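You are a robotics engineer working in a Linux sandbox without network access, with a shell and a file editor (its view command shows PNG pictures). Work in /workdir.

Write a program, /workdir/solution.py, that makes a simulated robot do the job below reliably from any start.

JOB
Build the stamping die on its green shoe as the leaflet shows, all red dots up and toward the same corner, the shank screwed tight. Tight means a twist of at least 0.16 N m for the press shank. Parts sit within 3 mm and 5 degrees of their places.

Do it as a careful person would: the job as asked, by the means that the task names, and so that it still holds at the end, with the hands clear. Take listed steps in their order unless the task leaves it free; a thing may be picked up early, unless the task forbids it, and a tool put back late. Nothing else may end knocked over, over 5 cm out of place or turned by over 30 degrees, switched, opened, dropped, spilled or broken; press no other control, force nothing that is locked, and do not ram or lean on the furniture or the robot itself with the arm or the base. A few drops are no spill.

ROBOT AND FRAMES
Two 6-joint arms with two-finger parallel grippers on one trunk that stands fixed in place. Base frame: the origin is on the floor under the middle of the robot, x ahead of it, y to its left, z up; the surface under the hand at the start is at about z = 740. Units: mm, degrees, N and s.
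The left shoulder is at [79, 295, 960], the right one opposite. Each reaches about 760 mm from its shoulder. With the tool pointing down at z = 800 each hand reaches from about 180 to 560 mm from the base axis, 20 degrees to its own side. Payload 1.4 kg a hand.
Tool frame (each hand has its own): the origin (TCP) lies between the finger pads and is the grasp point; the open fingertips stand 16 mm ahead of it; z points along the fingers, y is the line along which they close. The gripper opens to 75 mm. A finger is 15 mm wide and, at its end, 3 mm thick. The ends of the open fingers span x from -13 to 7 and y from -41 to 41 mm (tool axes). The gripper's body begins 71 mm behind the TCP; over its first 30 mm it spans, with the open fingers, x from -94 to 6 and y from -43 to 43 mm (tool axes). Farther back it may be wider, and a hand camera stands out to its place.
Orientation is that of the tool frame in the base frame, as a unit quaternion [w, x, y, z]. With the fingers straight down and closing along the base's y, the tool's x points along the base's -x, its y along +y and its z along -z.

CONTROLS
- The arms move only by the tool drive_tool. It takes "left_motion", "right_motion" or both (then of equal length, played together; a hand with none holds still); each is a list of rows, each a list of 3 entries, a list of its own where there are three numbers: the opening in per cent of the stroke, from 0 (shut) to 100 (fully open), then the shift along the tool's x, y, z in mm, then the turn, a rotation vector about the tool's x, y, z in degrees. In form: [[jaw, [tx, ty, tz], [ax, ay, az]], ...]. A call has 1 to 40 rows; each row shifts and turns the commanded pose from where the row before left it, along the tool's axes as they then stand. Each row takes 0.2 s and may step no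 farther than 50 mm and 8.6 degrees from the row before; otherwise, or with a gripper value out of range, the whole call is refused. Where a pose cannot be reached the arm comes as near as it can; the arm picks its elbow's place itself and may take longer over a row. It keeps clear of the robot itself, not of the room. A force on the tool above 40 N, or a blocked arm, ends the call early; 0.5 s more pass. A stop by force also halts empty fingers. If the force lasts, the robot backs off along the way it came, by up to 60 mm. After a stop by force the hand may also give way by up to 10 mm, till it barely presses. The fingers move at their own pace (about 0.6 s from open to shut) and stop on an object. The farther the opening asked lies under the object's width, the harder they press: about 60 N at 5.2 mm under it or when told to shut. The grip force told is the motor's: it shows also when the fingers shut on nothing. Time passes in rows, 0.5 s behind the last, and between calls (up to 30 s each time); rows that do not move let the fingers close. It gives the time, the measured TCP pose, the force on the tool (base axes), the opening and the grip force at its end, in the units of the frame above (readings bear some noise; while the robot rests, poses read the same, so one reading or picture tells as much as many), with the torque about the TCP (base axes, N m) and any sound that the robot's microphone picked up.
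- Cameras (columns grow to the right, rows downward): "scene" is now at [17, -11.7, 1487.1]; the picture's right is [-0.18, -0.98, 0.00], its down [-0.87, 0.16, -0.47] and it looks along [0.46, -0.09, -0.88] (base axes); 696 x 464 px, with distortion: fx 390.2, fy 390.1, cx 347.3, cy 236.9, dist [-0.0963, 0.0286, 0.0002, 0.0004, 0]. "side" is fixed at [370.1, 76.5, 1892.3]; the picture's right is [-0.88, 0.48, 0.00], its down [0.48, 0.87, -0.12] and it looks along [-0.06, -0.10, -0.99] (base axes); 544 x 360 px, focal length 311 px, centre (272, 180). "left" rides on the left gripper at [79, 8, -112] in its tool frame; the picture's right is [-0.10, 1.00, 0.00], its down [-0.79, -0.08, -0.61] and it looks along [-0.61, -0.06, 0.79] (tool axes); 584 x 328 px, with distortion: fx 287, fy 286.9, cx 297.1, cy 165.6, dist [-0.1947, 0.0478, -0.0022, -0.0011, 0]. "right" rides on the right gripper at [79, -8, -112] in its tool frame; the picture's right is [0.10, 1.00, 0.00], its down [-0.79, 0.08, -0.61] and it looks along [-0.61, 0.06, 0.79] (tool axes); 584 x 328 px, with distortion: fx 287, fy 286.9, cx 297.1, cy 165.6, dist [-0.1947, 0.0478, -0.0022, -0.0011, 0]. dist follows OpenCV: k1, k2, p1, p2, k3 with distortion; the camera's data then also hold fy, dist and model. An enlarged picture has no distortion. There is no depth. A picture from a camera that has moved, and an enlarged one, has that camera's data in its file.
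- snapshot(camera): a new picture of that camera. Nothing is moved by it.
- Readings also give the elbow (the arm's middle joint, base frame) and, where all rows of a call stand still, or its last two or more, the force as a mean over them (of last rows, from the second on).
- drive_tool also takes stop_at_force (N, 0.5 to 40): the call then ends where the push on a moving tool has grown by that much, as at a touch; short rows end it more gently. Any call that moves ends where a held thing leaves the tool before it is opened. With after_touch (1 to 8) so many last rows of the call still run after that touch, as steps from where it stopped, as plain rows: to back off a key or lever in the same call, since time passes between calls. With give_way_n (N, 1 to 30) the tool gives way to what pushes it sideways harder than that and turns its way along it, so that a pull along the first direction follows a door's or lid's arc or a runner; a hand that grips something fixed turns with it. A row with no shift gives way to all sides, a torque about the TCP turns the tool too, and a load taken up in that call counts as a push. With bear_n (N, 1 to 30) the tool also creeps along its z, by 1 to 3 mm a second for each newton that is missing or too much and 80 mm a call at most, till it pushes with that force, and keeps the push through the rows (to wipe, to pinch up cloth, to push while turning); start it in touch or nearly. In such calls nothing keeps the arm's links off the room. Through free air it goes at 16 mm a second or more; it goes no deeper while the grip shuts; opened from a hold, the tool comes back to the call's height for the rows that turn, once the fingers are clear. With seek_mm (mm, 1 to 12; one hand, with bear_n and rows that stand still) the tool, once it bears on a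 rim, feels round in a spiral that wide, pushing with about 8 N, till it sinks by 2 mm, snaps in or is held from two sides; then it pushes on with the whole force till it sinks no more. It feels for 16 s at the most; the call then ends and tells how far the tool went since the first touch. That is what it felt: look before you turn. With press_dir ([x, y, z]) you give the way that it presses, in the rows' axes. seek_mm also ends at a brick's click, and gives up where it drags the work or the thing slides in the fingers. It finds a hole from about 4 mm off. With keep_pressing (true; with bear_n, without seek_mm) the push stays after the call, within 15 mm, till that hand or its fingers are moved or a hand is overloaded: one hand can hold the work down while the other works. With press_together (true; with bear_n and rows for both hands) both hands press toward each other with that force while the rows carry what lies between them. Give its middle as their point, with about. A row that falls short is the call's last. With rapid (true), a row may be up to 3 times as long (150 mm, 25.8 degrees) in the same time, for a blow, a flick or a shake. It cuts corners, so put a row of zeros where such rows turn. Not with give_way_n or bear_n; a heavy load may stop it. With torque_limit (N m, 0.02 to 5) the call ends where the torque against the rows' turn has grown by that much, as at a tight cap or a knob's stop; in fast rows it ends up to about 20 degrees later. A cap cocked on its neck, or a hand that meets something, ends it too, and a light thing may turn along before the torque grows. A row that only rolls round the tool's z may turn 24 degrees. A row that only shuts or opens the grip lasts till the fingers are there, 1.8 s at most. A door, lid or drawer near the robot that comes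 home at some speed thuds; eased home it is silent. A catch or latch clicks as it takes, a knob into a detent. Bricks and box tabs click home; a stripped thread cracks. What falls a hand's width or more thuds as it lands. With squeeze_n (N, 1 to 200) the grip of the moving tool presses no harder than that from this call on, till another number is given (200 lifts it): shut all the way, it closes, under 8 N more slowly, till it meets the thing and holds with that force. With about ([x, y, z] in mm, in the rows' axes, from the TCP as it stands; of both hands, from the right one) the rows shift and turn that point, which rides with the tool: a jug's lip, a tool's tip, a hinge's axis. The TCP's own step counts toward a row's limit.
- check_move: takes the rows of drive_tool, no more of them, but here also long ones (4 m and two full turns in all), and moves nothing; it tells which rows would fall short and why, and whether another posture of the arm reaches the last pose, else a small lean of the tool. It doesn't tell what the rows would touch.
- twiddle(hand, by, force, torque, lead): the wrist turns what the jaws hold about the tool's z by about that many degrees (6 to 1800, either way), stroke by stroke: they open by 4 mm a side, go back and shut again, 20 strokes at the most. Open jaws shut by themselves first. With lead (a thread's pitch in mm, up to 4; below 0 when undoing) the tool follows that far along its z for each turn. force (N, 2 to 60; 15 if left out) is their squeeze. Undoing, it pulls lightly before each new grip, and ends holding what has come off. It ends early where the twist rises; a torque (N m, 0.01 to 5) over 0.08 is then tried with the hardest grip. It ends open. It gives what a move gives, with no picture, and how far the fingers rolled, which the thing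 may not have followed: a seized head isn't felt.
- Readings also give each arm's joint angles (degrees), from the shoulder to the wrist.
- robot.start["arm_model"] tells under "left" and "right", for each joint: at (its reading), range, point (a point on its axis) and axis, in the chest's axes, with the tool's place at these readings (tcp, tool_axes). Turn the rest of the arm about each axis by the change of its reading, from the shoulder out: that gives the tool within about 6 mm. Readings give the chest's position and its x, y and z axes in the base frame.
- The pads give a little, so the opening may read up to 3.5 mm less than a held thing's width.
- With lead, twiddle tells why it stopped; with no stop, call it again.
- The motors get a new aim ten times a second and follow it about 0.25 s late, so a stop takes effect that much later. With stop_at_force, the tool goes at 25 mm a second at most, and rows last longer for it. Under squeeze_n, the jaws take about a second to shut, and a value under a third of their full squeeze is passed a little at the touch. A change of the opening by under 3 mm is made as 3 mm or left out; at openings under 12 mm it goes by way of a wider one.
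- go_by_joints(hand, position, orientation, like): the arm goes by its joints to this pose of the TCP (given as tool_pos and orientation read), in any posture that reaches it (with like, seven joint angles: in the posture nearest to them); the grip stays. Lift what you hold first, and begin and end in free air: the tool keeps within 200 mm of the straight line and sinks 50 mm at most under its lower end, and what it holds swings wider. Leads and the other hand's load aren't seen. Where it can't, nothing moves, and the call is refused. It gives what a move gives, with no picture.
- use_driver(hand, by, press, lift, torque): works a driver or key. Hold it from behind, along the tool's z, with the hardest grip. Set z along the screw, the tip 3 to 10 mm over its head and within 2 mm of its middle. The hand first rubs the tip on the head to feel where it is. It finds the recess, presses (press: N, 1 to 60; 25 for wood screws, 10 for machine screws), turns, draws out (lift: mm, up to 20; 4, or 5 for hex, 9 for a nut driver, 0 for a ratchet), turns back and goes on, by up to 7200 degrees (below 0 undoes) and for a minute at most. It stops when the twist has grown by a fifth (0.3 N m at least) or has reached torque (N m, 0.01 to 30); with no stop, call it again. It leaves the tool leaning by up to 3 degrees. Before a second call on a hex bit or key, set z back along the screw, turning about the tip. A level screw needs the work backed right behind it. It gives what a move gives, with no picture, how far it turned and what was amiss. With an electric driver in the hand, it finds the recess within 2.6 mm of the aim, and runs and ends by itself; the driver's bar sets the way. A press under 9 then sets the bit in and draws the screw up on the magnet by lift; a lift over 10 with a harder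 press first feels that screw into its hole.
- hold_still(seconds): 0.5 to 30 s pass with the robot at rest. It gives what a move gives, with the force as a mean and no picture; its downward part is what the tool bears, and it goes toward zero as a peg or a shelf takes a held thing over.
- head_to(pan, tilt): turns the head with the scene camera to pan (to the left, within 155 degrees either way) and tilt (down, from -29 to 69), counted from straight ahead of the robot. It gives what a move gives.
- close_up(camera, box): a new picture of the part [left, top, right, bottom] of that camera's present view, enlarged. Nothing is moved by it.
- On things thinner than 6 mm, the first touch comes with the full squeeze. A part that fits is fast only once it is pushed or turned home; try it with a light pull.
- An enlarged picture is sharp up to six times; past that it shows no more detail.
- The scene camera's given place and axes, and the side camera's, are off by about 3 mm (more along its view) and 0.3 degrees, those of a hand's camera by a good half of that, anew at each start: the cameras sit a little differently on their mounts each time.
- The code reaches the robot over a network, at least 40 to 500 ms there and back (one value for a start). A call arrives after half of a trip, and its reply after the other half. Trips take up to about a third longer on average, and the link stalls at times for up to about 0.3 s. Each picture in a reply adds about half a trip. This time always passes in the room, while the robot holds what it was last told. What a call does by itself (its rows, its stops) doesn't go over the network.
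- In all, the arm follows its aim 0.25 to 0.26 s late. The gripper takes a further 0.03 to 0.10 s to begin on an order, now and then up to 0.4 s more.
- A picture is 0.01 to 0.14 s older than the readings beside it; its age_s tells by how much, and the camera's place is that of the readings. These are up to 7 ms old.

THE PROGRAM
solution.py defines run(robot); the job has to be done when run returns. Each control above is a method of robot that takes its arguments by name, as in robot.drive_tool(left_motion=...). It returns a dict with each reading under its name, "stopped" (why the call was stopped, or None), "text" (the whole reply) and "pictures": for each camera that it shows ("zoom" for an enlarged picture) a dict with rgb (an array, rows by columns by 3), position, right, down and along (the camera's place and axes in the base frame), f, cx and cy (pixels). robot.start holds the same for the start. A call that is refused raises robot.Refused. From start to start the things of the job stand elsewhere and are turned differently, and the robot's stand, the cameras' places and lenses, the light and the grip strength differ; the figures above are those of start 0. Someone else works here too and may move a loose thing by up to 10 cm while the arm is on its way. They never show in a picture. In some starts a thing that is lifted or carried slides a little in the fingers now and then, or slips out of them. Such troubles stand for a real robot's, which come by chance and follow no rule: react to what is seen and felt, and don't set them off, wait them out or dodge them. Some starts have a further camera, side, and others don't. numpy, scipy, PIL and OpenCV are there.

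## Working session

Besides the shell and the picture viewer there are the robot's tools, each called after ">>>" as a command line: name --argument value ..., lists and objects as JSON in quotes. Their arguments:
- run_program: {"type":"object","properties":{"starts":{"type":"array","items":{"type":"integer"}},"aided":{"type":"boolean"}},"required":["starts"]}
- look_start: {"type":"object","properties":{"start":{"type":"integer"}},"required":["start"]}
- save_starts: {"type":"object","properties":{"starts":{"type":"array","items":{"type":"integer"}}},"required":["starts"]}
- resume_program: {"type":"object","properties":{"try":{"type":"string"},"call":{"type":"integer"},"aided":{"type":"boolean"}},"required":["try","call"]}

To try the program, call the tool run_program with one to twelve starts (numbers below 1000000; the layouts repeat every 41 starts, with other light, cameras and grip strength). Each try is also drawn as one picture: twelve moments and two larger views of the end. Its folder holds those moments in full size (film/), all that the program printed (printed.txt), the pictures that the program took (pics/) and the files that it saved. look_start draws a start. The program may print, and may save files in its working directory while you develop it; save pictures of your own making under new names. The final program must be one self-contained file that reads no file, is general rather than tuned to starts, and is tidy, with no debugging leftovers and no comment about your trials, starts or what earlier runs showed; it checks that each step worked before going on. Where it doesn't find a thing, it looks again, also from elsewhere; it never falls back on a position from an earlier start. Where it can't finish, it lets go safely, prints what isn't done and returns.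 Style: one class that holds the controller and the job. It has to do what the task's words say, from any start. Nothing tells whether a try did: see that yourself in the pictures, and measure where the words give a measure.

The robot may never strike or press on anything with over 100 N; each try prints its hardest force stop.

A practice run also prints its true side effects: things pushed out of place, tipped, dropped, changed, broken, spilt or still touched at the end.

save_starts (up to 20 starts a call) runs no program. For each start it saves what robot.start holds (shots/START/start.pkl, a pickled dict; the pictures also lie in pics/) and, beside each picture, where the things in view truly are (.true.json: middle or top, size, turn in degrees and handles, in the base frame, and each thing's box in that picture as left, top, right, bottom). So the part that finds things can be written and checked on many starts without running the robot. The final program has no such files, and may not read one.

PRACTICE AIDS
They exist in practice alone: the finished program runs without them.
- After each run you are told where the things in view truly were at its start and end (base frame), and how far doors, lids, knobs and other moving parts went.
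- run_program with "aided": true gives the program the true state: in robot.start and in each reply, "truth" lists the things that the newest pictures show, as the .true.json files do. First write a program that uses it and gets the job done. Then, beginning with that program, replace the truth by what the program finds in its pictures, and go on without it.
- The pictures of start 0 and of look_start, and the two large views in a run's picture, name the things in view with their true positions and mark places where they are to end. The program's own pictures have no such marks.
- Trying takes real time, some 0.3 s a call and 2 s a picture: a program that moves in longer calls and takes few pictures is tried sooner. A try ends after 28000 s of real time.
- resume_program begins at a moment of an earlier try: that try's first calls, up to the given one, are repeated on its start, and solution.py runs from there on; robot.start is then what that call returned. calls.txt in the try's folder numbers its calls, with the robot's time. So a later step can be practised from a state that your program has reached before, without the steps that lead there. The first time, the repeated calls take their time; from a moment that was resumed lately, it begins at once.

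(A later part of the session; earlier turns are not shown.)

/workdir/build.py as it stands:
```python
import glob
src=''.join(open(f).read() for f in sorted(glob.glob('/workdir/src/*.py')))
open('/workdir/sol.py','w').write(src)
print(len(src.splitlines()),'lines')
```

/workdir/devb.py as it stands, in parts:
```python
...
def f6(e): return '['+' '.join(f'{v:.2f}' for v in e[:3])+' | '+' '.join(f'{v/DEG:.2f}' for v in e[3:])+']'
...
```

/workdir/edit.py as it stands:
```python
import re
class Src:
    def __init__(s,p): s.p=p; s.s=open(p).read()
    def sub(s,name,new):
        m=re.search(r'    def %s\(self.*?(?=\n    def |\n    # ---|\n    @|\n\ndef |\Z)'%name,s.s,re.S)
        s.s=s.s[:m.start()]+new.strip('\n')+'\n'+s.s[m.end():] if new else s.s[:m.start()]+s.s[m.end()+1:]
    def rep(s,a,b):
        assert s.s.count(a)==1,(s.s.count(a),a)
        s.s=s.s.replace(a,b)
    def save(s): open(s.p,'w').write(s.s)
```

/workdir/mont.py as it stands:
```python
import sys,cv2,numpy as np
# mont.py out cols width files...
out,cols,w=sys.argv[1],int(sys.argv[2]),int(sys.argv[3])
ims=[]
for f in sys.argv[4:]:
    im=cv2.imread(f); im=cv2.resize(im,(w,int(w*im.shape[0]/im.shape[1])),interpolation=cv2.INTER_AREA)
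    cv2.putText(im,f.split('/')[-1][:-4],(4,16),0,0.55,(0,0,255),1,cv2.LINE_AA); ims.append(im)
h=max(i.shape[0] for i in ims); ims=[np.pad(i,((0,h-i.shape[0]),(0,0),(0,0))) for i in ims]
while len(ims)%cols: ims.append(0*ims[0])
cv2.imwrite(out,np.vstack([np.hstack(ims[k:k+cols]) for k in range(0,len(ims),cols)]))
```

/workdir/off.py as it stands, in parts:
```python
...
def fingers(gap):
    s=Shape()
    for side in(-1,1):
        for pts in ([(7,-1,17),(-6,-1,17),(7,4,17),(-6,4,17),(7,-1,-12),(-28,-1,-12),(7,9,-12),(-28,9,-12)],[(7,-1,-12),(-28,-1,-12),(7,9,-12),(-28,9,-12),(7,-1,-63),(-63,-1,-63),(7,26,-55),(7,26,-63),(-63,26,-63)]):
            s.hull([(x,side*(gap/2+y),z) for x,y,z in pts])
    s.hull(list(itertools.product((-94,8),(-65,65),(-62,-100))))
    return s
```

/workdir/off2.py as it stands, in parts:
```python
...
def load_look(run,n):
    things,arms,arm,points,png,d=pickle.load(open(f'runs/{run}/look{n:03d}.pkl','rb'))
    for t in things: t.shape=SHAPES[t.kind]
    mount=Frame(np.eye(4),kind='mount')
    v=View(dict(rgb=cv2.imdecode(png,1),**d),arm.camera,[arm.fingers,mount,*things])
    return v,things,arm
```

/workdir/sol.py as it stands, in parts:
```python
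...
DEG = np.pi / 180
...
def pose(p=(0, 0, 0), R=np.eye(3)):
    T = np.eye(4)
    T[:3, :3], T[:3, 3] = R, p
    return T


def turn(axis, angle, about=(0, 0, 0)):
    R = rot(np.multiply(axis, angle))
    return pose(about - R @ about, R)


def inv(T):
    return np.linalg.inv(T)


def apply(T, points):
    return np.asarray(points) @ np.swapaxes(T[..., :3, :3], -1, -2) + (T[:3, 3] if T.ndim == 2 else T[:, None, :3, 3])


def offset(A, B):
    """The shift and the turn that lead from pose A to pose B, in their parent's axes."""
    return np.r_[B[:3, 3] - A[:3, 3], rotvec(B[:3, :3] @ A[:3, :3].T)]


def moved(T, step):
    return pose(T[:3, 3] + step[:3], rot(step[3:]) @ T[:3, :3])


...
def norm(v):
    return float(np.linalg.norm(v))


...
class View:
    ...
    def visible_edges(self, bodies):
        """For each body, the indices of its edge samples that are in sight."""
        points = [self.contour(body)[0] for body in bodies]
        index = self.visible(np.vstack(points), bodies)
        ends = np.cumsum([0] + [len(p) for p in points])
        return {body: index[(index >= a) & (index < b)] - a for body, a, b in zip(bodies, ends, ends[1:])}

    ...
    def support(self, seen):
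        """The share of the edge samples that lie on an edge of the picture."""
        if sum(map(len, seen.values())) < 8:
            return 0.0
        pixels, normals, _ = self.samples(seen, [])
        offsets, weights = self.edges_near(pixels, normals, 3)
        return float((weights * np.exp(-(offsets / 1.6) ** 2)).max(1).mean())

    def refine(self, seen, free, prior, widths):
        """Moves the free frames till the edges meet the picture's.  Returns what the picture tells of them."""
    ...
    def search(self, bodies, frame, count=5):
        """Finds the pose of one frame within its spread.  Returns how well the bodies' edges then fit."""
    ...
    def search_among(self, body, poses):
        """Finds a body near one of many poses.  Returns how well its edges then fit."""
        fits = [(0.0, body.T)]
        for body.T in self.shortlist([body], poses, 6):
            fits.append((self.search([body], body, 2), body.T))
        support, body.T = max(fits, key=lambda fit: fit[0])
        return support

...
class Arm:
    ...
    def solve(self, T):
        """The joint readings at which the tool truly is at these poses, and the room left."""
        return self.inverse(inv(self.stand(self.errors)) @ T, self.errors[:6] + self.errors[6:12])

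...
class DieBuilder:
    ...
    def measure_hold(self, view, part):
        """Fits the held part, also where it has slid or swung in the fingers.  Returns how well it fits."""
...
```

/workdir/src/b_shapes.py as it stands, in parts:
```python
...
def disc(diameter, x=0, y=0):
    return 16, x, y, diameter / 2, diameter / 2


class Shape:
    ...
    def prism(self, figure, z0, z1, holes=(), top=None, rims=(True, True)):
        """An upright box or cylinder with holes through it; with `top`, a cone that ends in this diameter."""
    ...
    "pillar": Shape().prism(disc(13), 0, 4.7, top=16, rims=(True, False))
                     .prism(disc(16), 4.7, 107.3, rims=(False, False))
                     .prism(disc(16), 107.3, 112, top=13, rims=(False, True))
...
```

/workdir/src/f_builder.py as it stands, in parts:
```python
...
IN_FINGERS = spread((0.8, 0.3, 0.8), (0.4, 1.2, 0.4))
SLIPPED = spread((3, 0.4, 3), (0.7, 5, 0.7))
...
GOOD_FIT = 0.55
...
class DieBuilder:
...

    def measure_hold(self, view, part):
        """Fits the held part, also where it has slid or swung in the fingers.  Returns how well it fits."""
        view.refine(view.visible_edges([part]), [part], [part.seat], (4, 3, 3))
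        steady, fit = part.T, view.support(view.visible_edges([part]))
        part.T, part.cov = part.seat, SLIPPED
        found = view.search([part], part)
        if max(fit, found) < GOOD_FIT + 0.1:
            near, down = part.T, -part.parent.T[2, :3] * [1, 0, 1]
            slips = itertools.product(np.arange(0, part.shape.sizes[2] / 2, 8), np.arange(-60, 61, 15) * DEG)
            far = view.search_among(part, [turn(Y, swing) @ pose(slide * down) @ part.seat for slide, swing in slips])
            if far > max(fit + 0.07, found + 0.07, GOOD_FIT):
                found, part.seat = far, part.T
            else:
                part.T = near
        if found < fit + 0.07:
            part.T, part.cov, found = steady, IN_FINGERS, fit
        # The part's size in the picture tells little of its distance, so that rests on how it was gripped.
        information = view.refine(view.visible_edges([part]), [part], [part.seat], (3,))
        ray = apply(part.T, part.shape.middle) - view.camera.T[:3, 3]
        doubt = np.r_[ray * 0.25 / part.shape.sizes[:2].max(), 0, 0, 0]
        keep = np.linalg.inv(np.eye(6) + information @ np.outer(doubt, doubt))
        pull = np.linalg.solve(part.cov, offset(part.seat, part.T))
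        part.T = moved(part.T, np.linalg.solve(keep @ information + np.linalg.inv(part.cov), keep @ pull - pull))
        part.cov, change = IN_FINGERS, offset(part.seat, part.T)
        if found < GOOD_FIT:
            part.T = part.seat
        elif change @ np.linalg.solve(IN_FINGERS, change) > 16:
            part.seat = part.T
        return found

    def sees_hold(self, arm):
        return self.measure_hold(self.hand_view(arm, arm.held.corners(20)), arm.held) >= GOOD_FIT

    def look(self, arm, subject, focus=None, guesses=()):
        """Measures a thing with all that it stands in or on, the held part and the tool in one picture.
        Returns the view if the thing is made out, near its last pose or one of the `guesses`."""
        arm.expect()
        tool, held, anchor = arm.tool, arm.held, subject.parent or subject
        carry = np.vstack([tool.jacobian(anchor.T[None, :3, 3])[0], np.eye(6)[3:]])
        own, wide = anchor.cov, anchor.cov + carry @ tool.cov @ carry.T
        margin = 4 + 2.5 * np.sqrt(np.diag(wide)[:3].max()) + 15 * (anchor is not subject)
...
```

View /workdir/v/m.jpg

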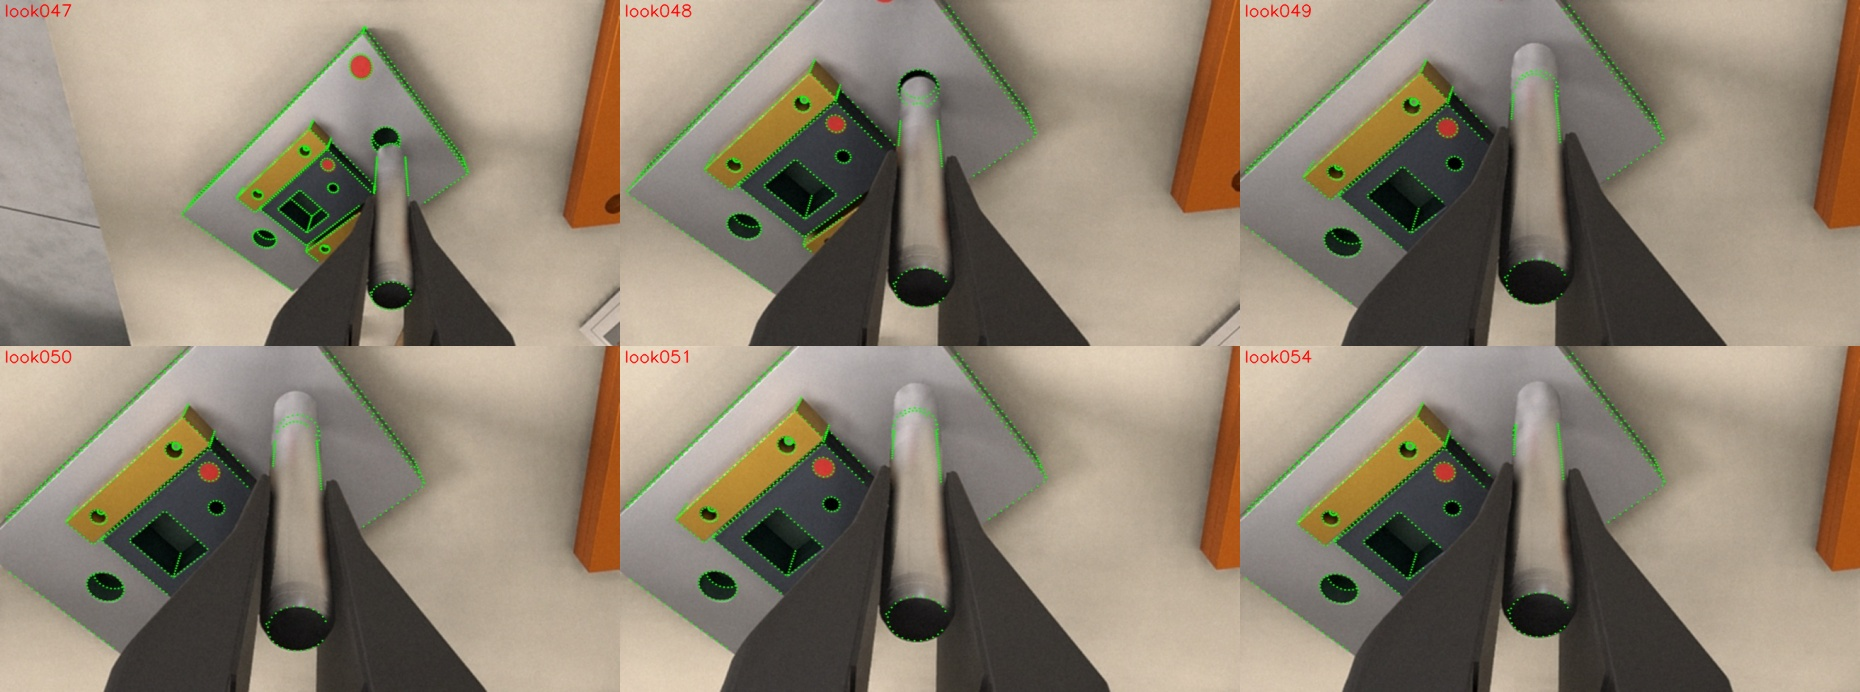

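```bash
cd /workdir && cat off2.py; cat > hj.py <<'EE'
import sys,glob
from off2 import *
kinds=sys.argv[1].split(',')
for run in sys.argv[2:]:
    out=''; last=None
    for f in sorted(glob.glob(f'runs/{run}/look*.pkl')):
        n=int(f[-7:-4]); b,arm,view=load_look(run,n)[:3]
        p=arm.held
        if p is None or p.kind not in kinds: last=None; continue
        if last: p.T,p.seat=last
        H=p.T; r=b.measure_hold(view,p); e=offset(H,p.T); last=(p.T,p.seat)
        out+=f' {n}:{r:.2f}'+(f6(e).replace(' ',',') if norm(e[:3])>1.5 else '')
    print(run,out)
EE
```

```text
from devb import *
import glob,re
def load_look(run,n):
    things,arms,arm,points,png,d=pickle.load(open(f'runs/{run}/look{n:03d}.pkl','rb'))
    for t in things: t.shape=SHAPES[t.kind]
    mount=Frame(np.eye(4),kind='mount')
    v=View(dict(rgb=cv2.imdecode(png,1),**d),arm.camera,[arm.fingers,mount,*things])
    return v,things,arm
```

```bash
cd /workdir && sed -i 's/b,arm,view=load_look(run,n)\[:3\]/view,things,arm=load_look(run,n); b=DieBuilder.__new__(DieBuilder)/' hj.py && OMP_NUM_THREADS=1 python hj.py pillar 026_start53 026_start54 026_start57 026_start43 026_start42 019_start10 019_start18; python - <<'EE'
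from edit import Src
s=Src('src/b_shapes.py')
s.rep(".prism(disc(16), 4.7, 107.3, rims=(False, False))",".prism(disc(16), 4.7, 107.3, rims=(True, False))")
s.save()
EE
python build.py;  OMP_NUM_THREADS=1 python hj.py pillar 026_start53 026_start54 026_start57 026_start43 026_start42 019_start10 019_start18
```

```text
026_start53  45:0.87 46:0.75 47:0.65 48:0.69[-14.06,0.56,4.55,|,-0.02,-4.84,0.01] 49:0.73 50:0.70 51:0.71 52:0.72[2.45,-0.16,-0.52,|,0.06,0.82,0.00] 53:0.75 54:0.66 55:0.74 56:0.68 57:0.80 58:0.72 65:0.83[-7.69,0.42,-7.75,|,-0.16,-2.18,-0.01] 66:0.82 67:0.78 68:0.83 74:0.76 75:0.78 76:0.82 77:0.83 78:0.84 79:0.82 80:0.84 81:0.77
026_start54  48:0.72 49:0.78 50:0.66 51:0.74 52:0.70 53:0.73[-4.66,-0.45,1.50,|,0.30,-1.45,0.01] 58:0.68 59:0.79 60:0.75 61:0.80 62:0.79 63:0.85[-3.65,0.47,0.43,|,-0.19,-1.39,0.00]
026_start57  41:0.82 42:0.84 43:0.64 44:0.73 45:0.74 46:0.69 47:0.68 48:0.78 55:0.77 56:0.82[-5.43,0.57,-0.01,|,-0.20,-2.38,-0.00] 57:0.73[4.57,-0.30,1.81,|,0.13,2.58,-0.00] 58:0.76 59:0.68 60:0.82 61:0.81 62:0.79 63:0.81 64:0.83
026_start43  41:0.76 42:0.84 43:0.86 44:0.80 45:0.89 46:0.89 47:0.82 52:0.83 53:0.83 54:0.76 55:0.80 56:0.68 57:0.76 58:0.65 59:0.80[-1.50,-0.15,-0.64,|,0.02,-0.82,0.00]
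026_start42  52:0.80 53:0.83 54:0.81 55:0.78 56:0.79 57:0.75 62:0.88 63:0.89 64:0.73 65:0.76 66:0.68 67:0.72 68:0.80 69:0.66
019_start10  42:0.71 43:0.92 44:0.85 45:0.77 46:0.73 52:0.78 53:0.85 54:0.77 55:0.67 56:0.68
019_start18  51:0.83 52:0.87 53:0.78 54:0.74 55:0.74 60:0.74 61:0.77 62:0.76 63:0.65 64:0.75 65:0.76 66:0.78 67:0.74[-1.41,0.01,-0.62,|,-0.01,-0.67,0.00]
1848 lines
026_start53  45:0.86 46:0.75 47:0.65 48:0.64 49:0.71 50:0.71 51:0.68 52:0.67 53:0.67 54:0.66 55:0.67 56:0.65 57:0.69[-5.03,-0.09,0.32,|,0.08,-2.22,0.00] 58:0.72[2.19,0.43,0.01,|,-0.23,0.22,-0.01] 65:0.83[-7.60,0.44,-7.75,|,-0.17,-2.13,-0.01] 66:0.83 67:0.80 68:0.83 74:0.76 75:0.74 76:0.82 77:0.86 78:0.86 79:0.84 80:0.85 81:0.77
026_start54  48:0.72 49:0.76 50:0.69 51:0.74 52:0.73 53:0.73[-4.70,-0.43,1.48,|,0.29,-1.48,0.01] 58:0.68 59:0.81 60:0.76 61:0.81 62:0.81 63:0.85[-3.78,0.50,0.34,|,-0.20,-1.50,0.00]
026_start57  41:0.84 42:0.83 43:0.71 44:0.76 45:0.76 46:0.73 47:0.71 48:0.78 55:0.76 56:0.82[-5.51,0.53,-0.05,|,-0.18,-2.45,-0.00] 57:0.74[4.68,-0.34,1.86,|,0.15,2.67,-0.00] 58:0.79 59:0.73 60:0.84 61:0.84 62:0.80 63:0.83 64:0.83
026_start43  41:0.75 42:0.79 43:0.87 44:0.81 45:0.90 46:0.89 47:0.82 52:0.82 53:0.83 54:0.79 55:0.81 56:0.72 57:0.78 58:0.70 59:0.79[-1.61,-0.12,-0.71,|,0.01,-0.92,0.00]
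026_start42  52:0.81 53:0.80 54:0.83 55:0.80 56:0.81 57:0.75 62:0.83 63:0.84 64:0.65 65:0.68 66:0.67 67:0.66 68:0.71 69:0.66
019_start10  42:0.72 43:0.90 44:0.86 45:0.79 46:0.73 52:0.77 53:0.84 54:0.75 55:0.69 56:0.68
019_start18  51:0.83 52:0.83 53:0.80 54:0.76 55:0.74 60:0.74[1.37,-0.29,0.82,|,0.29,0.55,-0.00] 61:0.82[-4.24,0.48,-0.43,|,-0.19,-1.95,0.00] 62:0.78[4.49,-0.23,0.71,|,0.14,2.36,-0.00] 63:0.68 64:0.76 65:0.78 66:0.80 67:0.74[-1.51,0.04,-0.67,|,-0.03,-0.74,0.00]
```

```bash
cd /workdir && python mont.py v/m.jpg 3 620 runs/026_start57/look0{55,56,57}.jpg runs/026_start54/look0{53,63}.jpg runs/026_start53/look065.jpg
```

```text
(no output)
```

View /workdir/v/m.jpg

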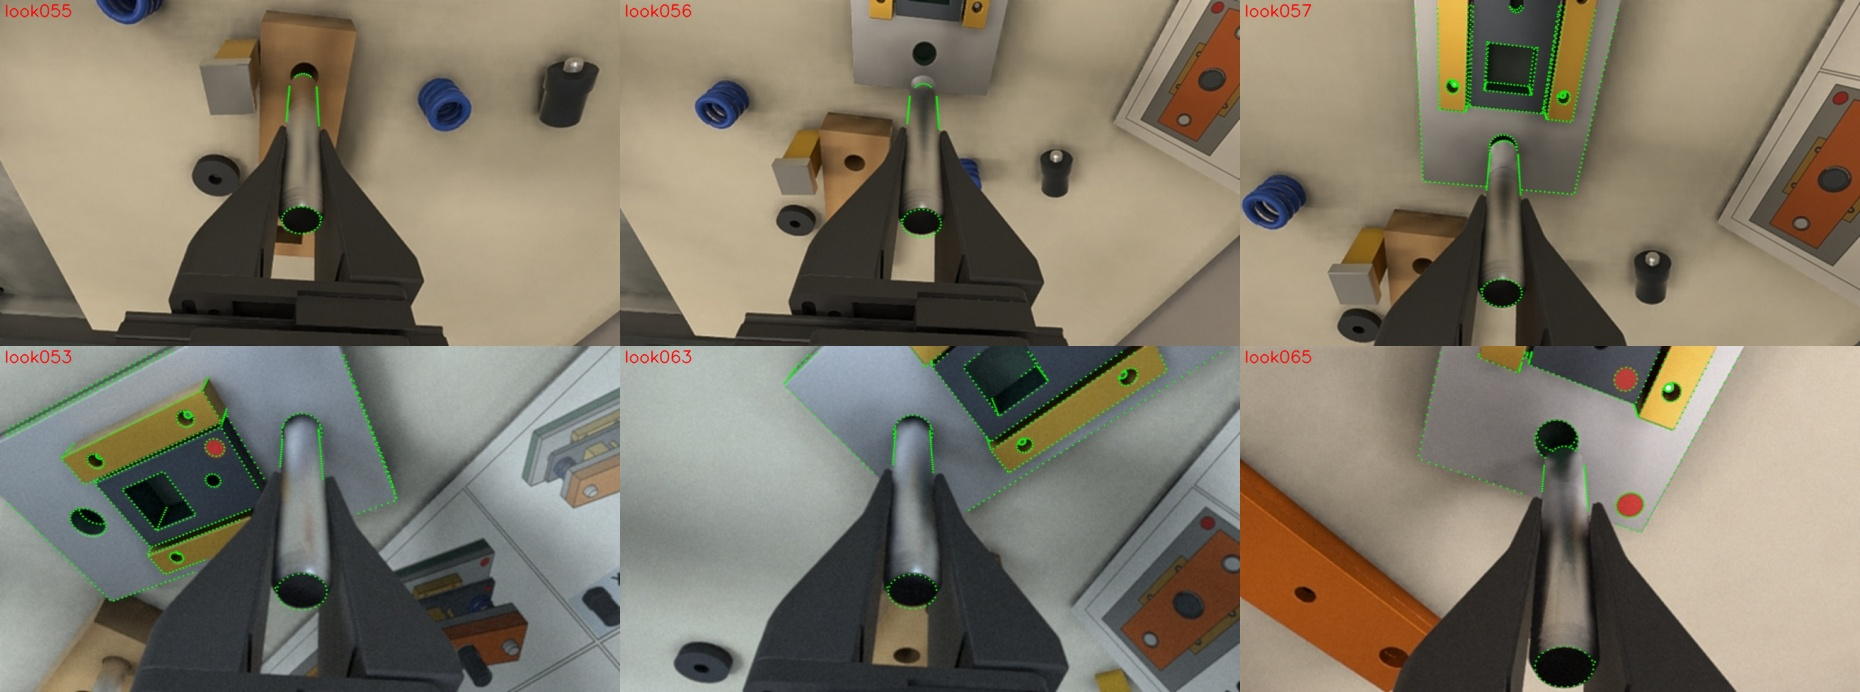

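```bash
cd /workdir && cat > hj.py <<'EE'
import sys,glob
from off2 import *
def one(run):
    out=''
    for f in sorted(glob.glob(f'runs/{run}/look*.pkl')):
        n=int(f[-7:-4]); view,things,arm=load_look(run,n)
        part=arm.held
        if part is None: continue
        view.refine(view.visible_edges([part]), [part], [part.seat], (4, 3, 3))
        steady, fit = part.T, view.support(view.visible_edges([part]))
        part.T, part.cov = part.seat, SLIPPED
        found = view.search([part], part)
        e=offset(steady,part.T); m=np.abs(apply(part.T,part.shape.edges[:,:3])-apply(steady,part.shape.edges[:,:3])).max()
        if m>1.5 and found>fit+0.04: out+=f'\n  {n} {part.kind} {fit:.2f} {found:.2f} d={found-fit:.2f} m={m:.1f} '+f6(e)
    return run+out
import multiprocessing as mp
for r in mp.Pool(2).imap(one,sys.argv[1:]): print(r)
EE
OMP_NUM_THREADS=1 python hj.py 026_start{42,43,45,52,53,54,55,57} 019_start{3,10,18}; cat sim1.txt | grep -c . ; grep FAIL sim1.txt
```

```text
026_start42
  32 guide 0.79 0.85 d=0.05 m=3.0 [2.08 0.22 -2.48 | 0.19 3.91 0.16]
  39 guide 0.82 0.86 d=0.04 m=2.2 [1.37 0.30 -1.75 | -0.18 3.59 0.06]
  40 guide 0.66 0.74 d=0.08 m=2.1 [1.26 0.07 -1.58 | -0.24 3.36 -0.14]
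  105 spring 0.28 0.94 d=0.66 m=2.4 [-2.31 0.06 -0.96 | -0.19 -0.62 0.24]
026_start43
026_start45
  93 spring 0.71 0.84 d=0.13 m=1.8 [1.70 -0.15 -1.57 | 0.43 0.79 0.06]
  109 round punch 0.63 0.83 d=0.19 m=8.1 [-7.90 -0.02 -3.81 | -0.01 -8.29 -0.01]
  111 round punch 0.59 0.90 d=0.31 m=2.7 [-2.61 0.03 -0.47 | 0.04 -2.36 0.03]
  112 round punch 0.60 0.90 d=0.31 m=1.7 [-1.70 0.01 -0.11 | 0.04 -1.45 0.03]
  113 round punch 0.61 0.82 d=0.21 m=1.6 [-1.56 -0.05 0.34 | -0.04 -1.42 -0.02]
  114 round punch 0.61 0.89 d=0.29 m=2.2 [-2.11 0.02 -0.07 | 0.06 -1.75 0.04]
  116 round punch 0.56 0.81 d=0.25 m=2.1 [-2.09 -0.02 -0.22 | 0.07 -1.82 0.05]
  118 round punch 0.62 0.84 d=0.21 m=2.0 [-1.99 0.05 -0.08 | 0.03 -1.69 0.02]
  119 round punch 0.67 0.89 d=0.22 m=2.1 [-2.05 -0.02 -0.08 | 0.07 -1.74 0.05]
  120 round punch 0.61 0.86 d=0.26 m=1.9 [-1.83 -0.01 -0.49 | 0.03 -1.78 0.02]
  121 round punch 0.60 0.73 d=0.13 m=2.6 [1.83 0.05 -2.28 | -0.03 0.44 -0.02]
  122 round punch 0.69 0.83 d=0.14 m=1.9 [-1.87 -0.08 0.41 | -0.09 -1.66 -0.05]
  123 round punch 0.66 0.90 d=0.24 m=8.0 [7.84 -0.17 3.17 | 0.06 8.17 0.03]
  124 round punch 0.59 0.71 d=0.12 m=4.1 [0.76 -0.84 -4.07 | 0.45 -1.44 0.19]
  125 round punch 0.62 0.75 d=0.12 m=1.9 [1.89 0.15 -0.87 | -0.21 1.18 -0.09]
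  126 round punch 0.65 0.74 d=0.09 m=3.2 [0.75 -0.29 -3.20 | 0.03 -0.98 0.01]
  138 square punch 0.54 0.97 d=0.42 m=3.0 [-2.69 -0.11 -0.37 | 0.07 -1.90 -0.30]
  145 square punch 0.62 0.92 d=0.30 m=2.7 [0.67 -0.19 2.56 | 0.34 -0.06 0.01]
026_start52
  87 spring 0.68 0.77 d=0.10 m=2.1 [-0.18 -0.01 1.38 | -0.24 3.53 -0.01]
  100 spring 0.76 0.81 d=0.05 m=2.1 [0.57 -0.05 -1.71 | 0.21 -1.93 0.00]
  125 round punch 0.85 0.93 d=0.07 m=2.2 [0.33 -0.42 -2.11 | 0.30 -0.82 0.12]
  126 round punch 0.78 0.94 d=0.16 m=2.5 [0.45 -0.12 -2.43 | -0.00 -0.89 -0.00]
  127 round punch 0.84 0.93 d=0.09 m=2.1 [1.18 0.08 -2.07 | -0.19 -0.04 -0.08]
  128 round punch 0.78 0.93 d=0.15 m=2.2 [0.54 -0.30 -2.13 | 0.19 -0.63 0.08]
  140 square punch 0.76 0.85 d=0.09 m=2.5 [-0.74 -0.15 -0.92 | 0.10 3.24 -0.32]
  146 square punch 0.79 0.87 d=0.09 m=6.6 [1.36 -0.37 5.92 | -0.07 4.23 0.02]
  148 square punch 0.70 0.97 d=0.27 m=2.0 [-0.00 -0.01 1.89 | 0.04 0.92 0.13]
  150 square punch 0.72 0.95 d=0.23 m=8.3 [3.91 0.31 7.10 | -0.02 7.02 -0.21]
  152 square punch 0.78 0.92 d=0.13 m=1.6 [0.10 -0.04 1.44 | 0.01 0.90 0.10]
  153 square punch 0.75 0.96 d=0.22 m=2.2 [-0.23 0.01 2.08 | 0.07 0.82 0.14]
026_start53
  38 guide 0.79 0.86 d=0.07 m=2.6 [1.75 0.44 -2.15 | -0.03 3.35 0.04]
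  40 guide 0.82 0.88 d=0.05 m=3.1 [2.08 0.25 -2.56 | 0.17 3.73 0.19]
  51 pillar 0.67 0.71 d=0.04 m=5.6 [5.63 -0.58 -1.45 | 0.18 2.02 0.01]
  52 pillar 0.58 0.63 d=0.05 m=5.5 [5.53 -0.70 -1.59 | 0.20 1.91 0.01]
  54 pillar 0.60 0.70 d=0.10 m=2.4 [-2.43 -0.09 0.14 | 0.06 -1.10 0.00]
  56 pillar 0.58 0.65 d=0.07 m=2.4 [2.40 -0.23 -1.17 | 0.02 0.60 0.00]
  65 pillar 0.39 0.83 d=0.44 m=8.2 [-7.69 0.02 -7.98 | -0.39 -1.52 -0.01]
  111 spring 0.74 0.81 d=0.07 m=2.0 [0.51 -0.05 -1.58 | -0.11 -2.02 -0.00]
  137 punch plate 0.39 0.86 d=0.48 m=7.0 [-0.87 0.78 5.42 | 0.01 -1.16 0.44]
026_start54
  53 pillar 0.60 0.73 d=0.13 m=5.1 [-5.09 -0.74 2.38 | 0.50 -1.39 0.00]
  63 pillar 0.75 0.85 d=0.10 m=3.0 [-2.99 0.08 1.35 | 0.03 -0.84 0.00]
026_start55
026_start57
  56 pillar 0.73 0.82 d=0.09 m=6.4 [-6.40 0.68 1.49 | -0.21 -2.48 -0.01]
  57 pillar 0.61 0.74 d=0.13 m=4.8 [4.78 -0.38 0.24 | 0.18 2.55 -0.00]
  100 spring 0.69 0.78 d=0.08 m=2.3 [0.84 -0.02 -1.97 | -0.26 -1.81 -0.07]
019_start3
  32 guide 0.77 0.86 d=0.09 m=1.6 [-0.53 0.01 1.28 | -0.10 2.48 0.07]
  76 spring 0.71 0.80 d=0.09 m=3.0 [3.14 -0.24 -2.19 | -0.06 2.83 0.00]
019_start10
019_start18
  28 guide 0.18 0.88 d=0.70 m=1.6 [-1.51 -0.04 0.33 | -0.13 -0.13 -0.20]
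  61 pillar 0.74 0.82 d=0.08 m=5.0 [-5.02 0.36 0.73 | -0.16 -2.18 0.00]
26
```

```bash
cd /workdir && python mont.py v/m.jpg 3 620 runs/026_start45/look{108,109,111,122,123,125}.jpg runs/026_start52/look{125,146,150}.jpg
```

```text
(no output)
```

View /workdir/v/m.jpg

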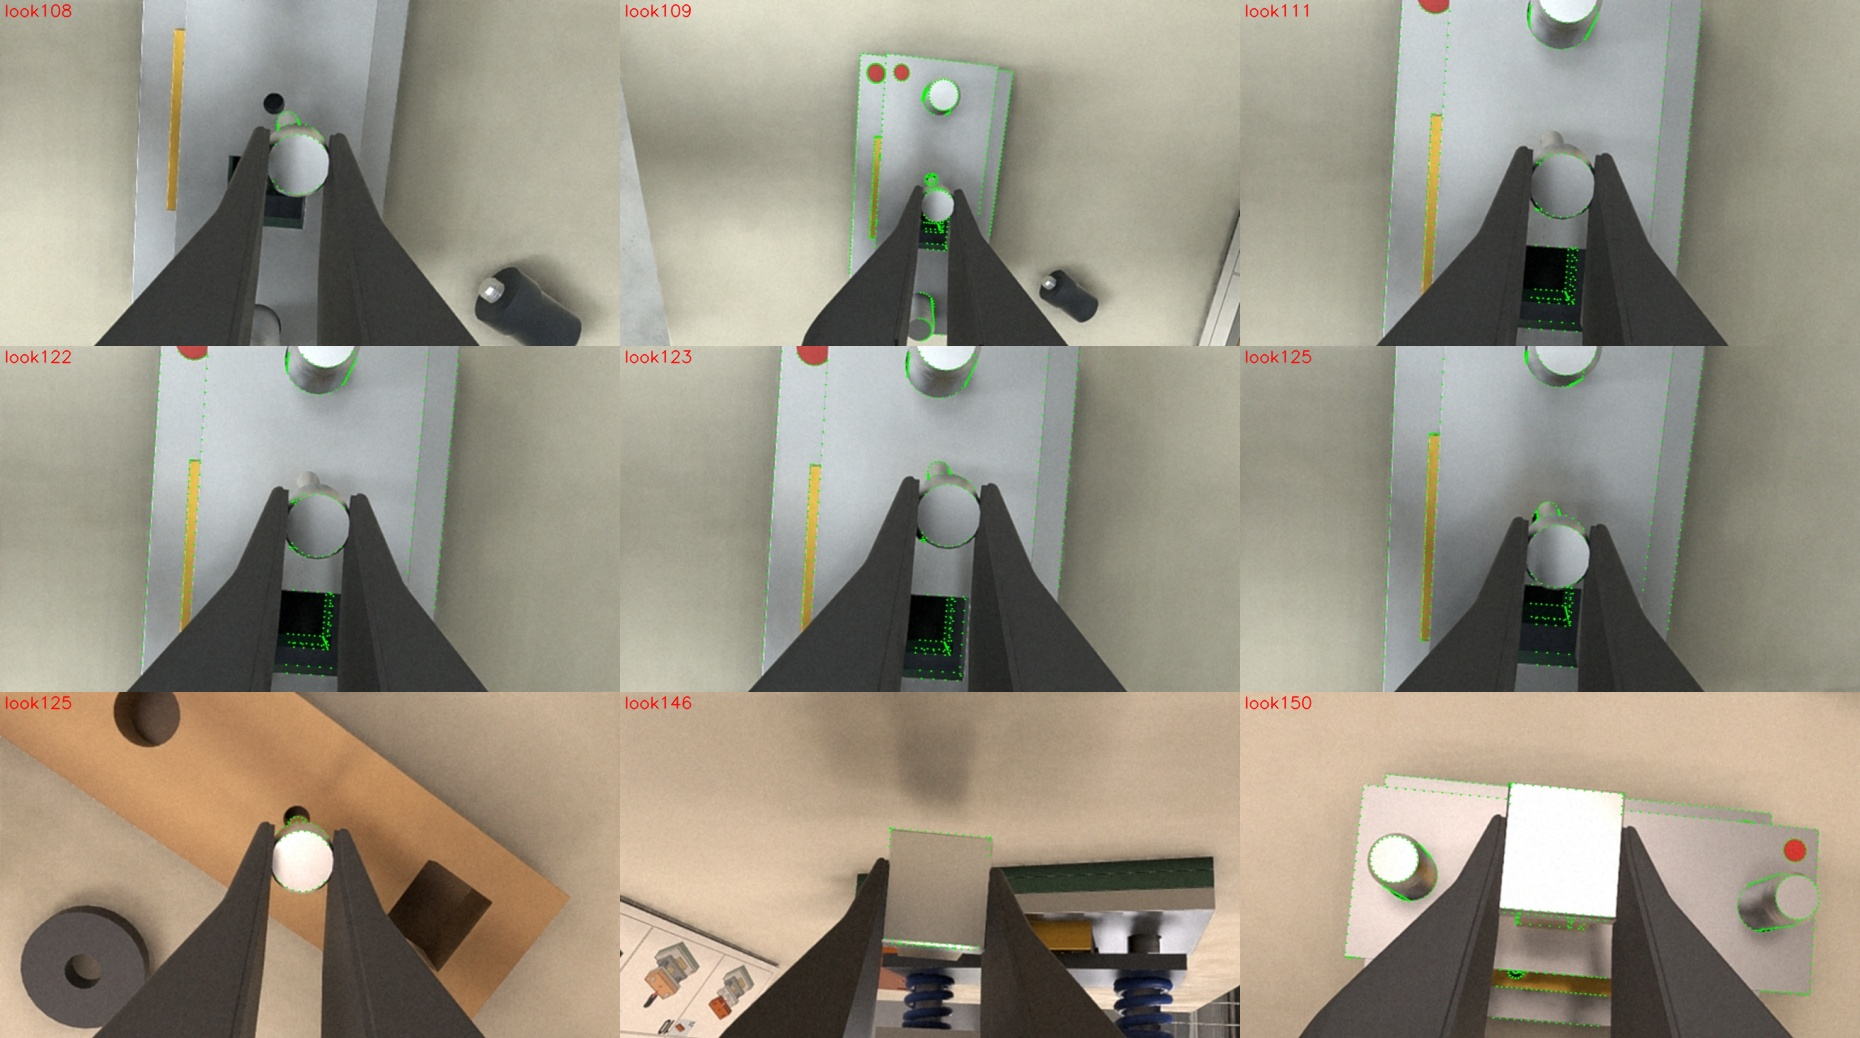

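```bash
cd /workdir && python - <<'EE'
from edit import Src
s=Src('src/f_builder.py')
s.sub('measure_hold','''
    def measure_hold(self, view, part):
        """Fits the held part, also where it has slid or swung in the fingers.  Returns how well it fits."""
        def weigh():
            seen = view.visible_edges([part])
            return SimpleNamespace(T=part.T, fit=view.support(seen), count=len(seen[part]))

        def better(old, new):
            gain = min(new.fit - old.fit, (new.fit * new.count - old.fit * old.count) / max(old.count, 1))
            return new if gain > (0.15 if old.fit > GOOD_FIT else 0.07) else old

        view.refine(view.visible_edges([part]), [part], [part.seat], (4, 3, 3))
        steady = weigh()
        part.T, part.cov = part.seat, SLIPPED
        view.search([part], part)
        best = better(steady, weigh())
        if best.fit < GOOD_FIT + 0.1:
            down = -part.parent.T[2, :3] * [1, 0, 1]
            slips = itertools.product(np.arange(0, part.shape.sizes[2] / 2, 8), np.arange(-60, 61, 15) * DEG)
            view.search_among(part, [turn(Y, swing) @ pose(slide * down) @ part.seat for slide, swing in slips])
            best = better(best, weigh())
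        part.T, part.cov = best.T, IN_FINGERS if best is steady else SLIPPED
        if best.fit < GOOD_FIT:
            part.T, part.cov = part.seat, IN_FINGERS
            return best.fit
        change = offset(part.seat, part.T)
        if change @ np.linalg.solve(SLIPPED, change) > 16:
            part.seat = part.T
        # The part's size in the picture tells little of its distance, so that rests on how it was gripped.
        information = view.refine(view.visible_edges([part]), [part], [part.seat], (3,))
        ray = apply(part.T, part.shape.middle) - view.camera.T[:3, 3]
        doubt = np.r_[ray * 0.25 / part.shape.sizes[:2].max(), 0, 0, 0]
        keep = np.linalg.inv(np.eye(6) + information @ np.outer(doubt, doubt))
        pull = np.linalg.solve(part.cov, offset(part.seat, part.T))
        part.T = moved(part.T, np.linalg.solve(keep @ information + np.linalg.inv(part.cov), keep @ pull - pull))
        part.cov, change = IN_FINGERS, offset(part.seat, part.T)
        if change @ np.linalg.solve(IN_FINGERS, change) > 16:
            part.seat = part.T
        return best.fit
''')
s.save()
EE
python build.py; cat > hj.py <<'EE'
import sys,glob
from off2 import *
def one(run):
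    out=''; last=None; b=DieBuilder.__new__(DieBuilder); low=(9,)
    for f in sorted(glob.glob(f'runs/{run}/look*.pkl')):
        n=int(f[-7:-4]); view,things,arm=load_look(run,n)
        p=arm.held
        if p is None: last=None; continue
        if last: p.T,p.seat=last
        H=p.T; r=b.measure_hold(view,p); e=offset(H,p.T); last=(p.T,p.seat)
        m=np.abs(apply(H,p.shape.edges[:,:3])-apply(p.T,p.shape.edges[:,:3])).max()
        if m>1.5 or r<0.6: out+=f'\n  {n} {p.kind} {r:.2f} m={m:.1f} '+f6(e)
    return run+out
import multiprocessing as mp
for r in mp.Pool(2).imap(one,sys.argv[1:]): print(r)
EE
OMP_NUM_THREADS=1 python hj.py 026_start{42,43,45,52,53,54,55,57} 019_start{3,10,18}; cat sim1.txt | grep -c . ; grep FAIL sim1.txt
```

```text
1857 lines
026_start42
  105 spring 0.94 m=2.1 [-2.00 0.25 -0.67 | -0.21 -0.13 0.27]
026_start43
  32 guide 0.86 m=1.8 [-1.48 0.13 0.62 | -0.01 1.39 0.00]
  59 pillar 0.79 m=1.6 [-1.61 -0.12 -0.71 | 0.01 -0.92 0.00]
026_start45
  124 round punch 0.59 m=0.3 [0.19 0.34 -0.09 | -0.29 0.13 -0.12]
  138 square punch 0.95 m=3.5 [-3.18 -0.51 0.10 | 0.11 -1.21 -0.63]
  145 square punch 0.92 m=2.0 [0.84 -0.08 1.84 | 0.18 0.35 0.20]
  146 square punch 0.89 m=1.6 [-0.88 0.08 -1.22 | -0.18 -1.51 -0.05]
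026_start52
  23 guide 0.84 m=1.7 [-1.46 0.09 0.37 | -0.03 0.93 0.03]
  67 pillar 0.76 m=1.5 [-1.50 0.29 -0.90 | -0.15 -0.91 -0.04]
  78 stripper 0.88 m=2.6 [-0.18 -0.02 0.08 | 0.03 -2.05 0.05]
  79 stripper 0.91 m=2.9 [-0.22 0.02 -0.02 | -0.03 -2.22 0.05]
  81 stripper 0.86 m=4.3 [-0.38 -0.02 0.01 | 0.04 -3.26 0.08]
  87 spring 0.68 m=1.6 [-1.19 0.14 -1.03 | 0.23 -2.77 0.01]
026_start53
  57 pillar 0.60 m=0.5 [0.48 0.22 0.16 | -0.10 0.09 -0.00]
  65 pillar 0.82 m=8.0 [-7.60 0.44 -7.75 | -0.17 -2.13 -0.01]
  137 punch plate 0.86 m=7.9 [-0.35 -0.01 6.49 | 0.26 -0.93 0.16]
026_start54
026_start55
026_start57
  166 top plate 0.84 m=3.0 [-0.51 0.06 0.23 | -0.06 -2.01 0.06]
  168 top plate 0.83 m=3.3 [-0.52 0.06 0.05 | -0.42 -2.28 -0.14]
  169 top plate 0.81 m=6.3 [-1.18 0.02 -0.13 | 0.08 -4.72 -0.01]
019_start3
019_start10
019_start18
  10 insert 0.81 m=3.2 [0.14 0.04 1.95 | -0.00 -2.31 -0.01]
  28 guide 0.88 m=2.8 [-2.21 0.27 1.37 | -0.11 2.32 0.01]
  29 guide 0.90 m=2.4 [0.90 -0.13 -1.96 | 0.13 -3.05 -0.04]
  67 pillar 0.74 m=1.5 [-1.51 0.03 -0.68 | -0.01 -0.76 0.00]
37
13.2 0.7 0.6 0.6 0.3 0.3 L2>1.3 0.3 FAIL[spring [ 182. -263.] goal 110]99.0 FAIL[punch plate [216.  24.] goal 199]99.0 1.3 D4>2.5/30 L1>0.4 3.6/60 | 1.4/180 (1.4 ) 0.3 67s
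```

```bash
cd /workdir && grep -c . sim1.txt && grep FAIL sim1.txt; ls runs | tail -5; cat res.sh
```

```text
41
13.2 0.7 0.6 0.6 0.3 0.3 L2>1.3 0.3 FAIL[spring [ 182. -263.] goal 110]99.0 FAIL[punch plate [216.  24.] goal 199]99.0 1.3 D4>2.5/30 L1>0.4 3.6/60 | 1.4/180 (1.4 ) 0.3 67s
026_start57
027_start7
028_start7
029_start7
030_start7
#!/bin/bash
# res.sh RUN CALL : solution.py that resumes from a state ; no args: fresh dev wrapper
if [ -n "$1" ]; then A="b=Dev(robot,'$1/state$2.pkl')"; G=go_on; else A="b=Dev(robot)"; G=build; fi
cat > /workdir/solution.py <<EE
import sys
sys.path.insert(0,'/workdir')
from devb import *
def run(robot):
    $A
    try: b.$G()
    except Exception: b.note(traceback.format_exc()); print('EXC')
    b.note('real',time.time()-b.t0)
EE
```

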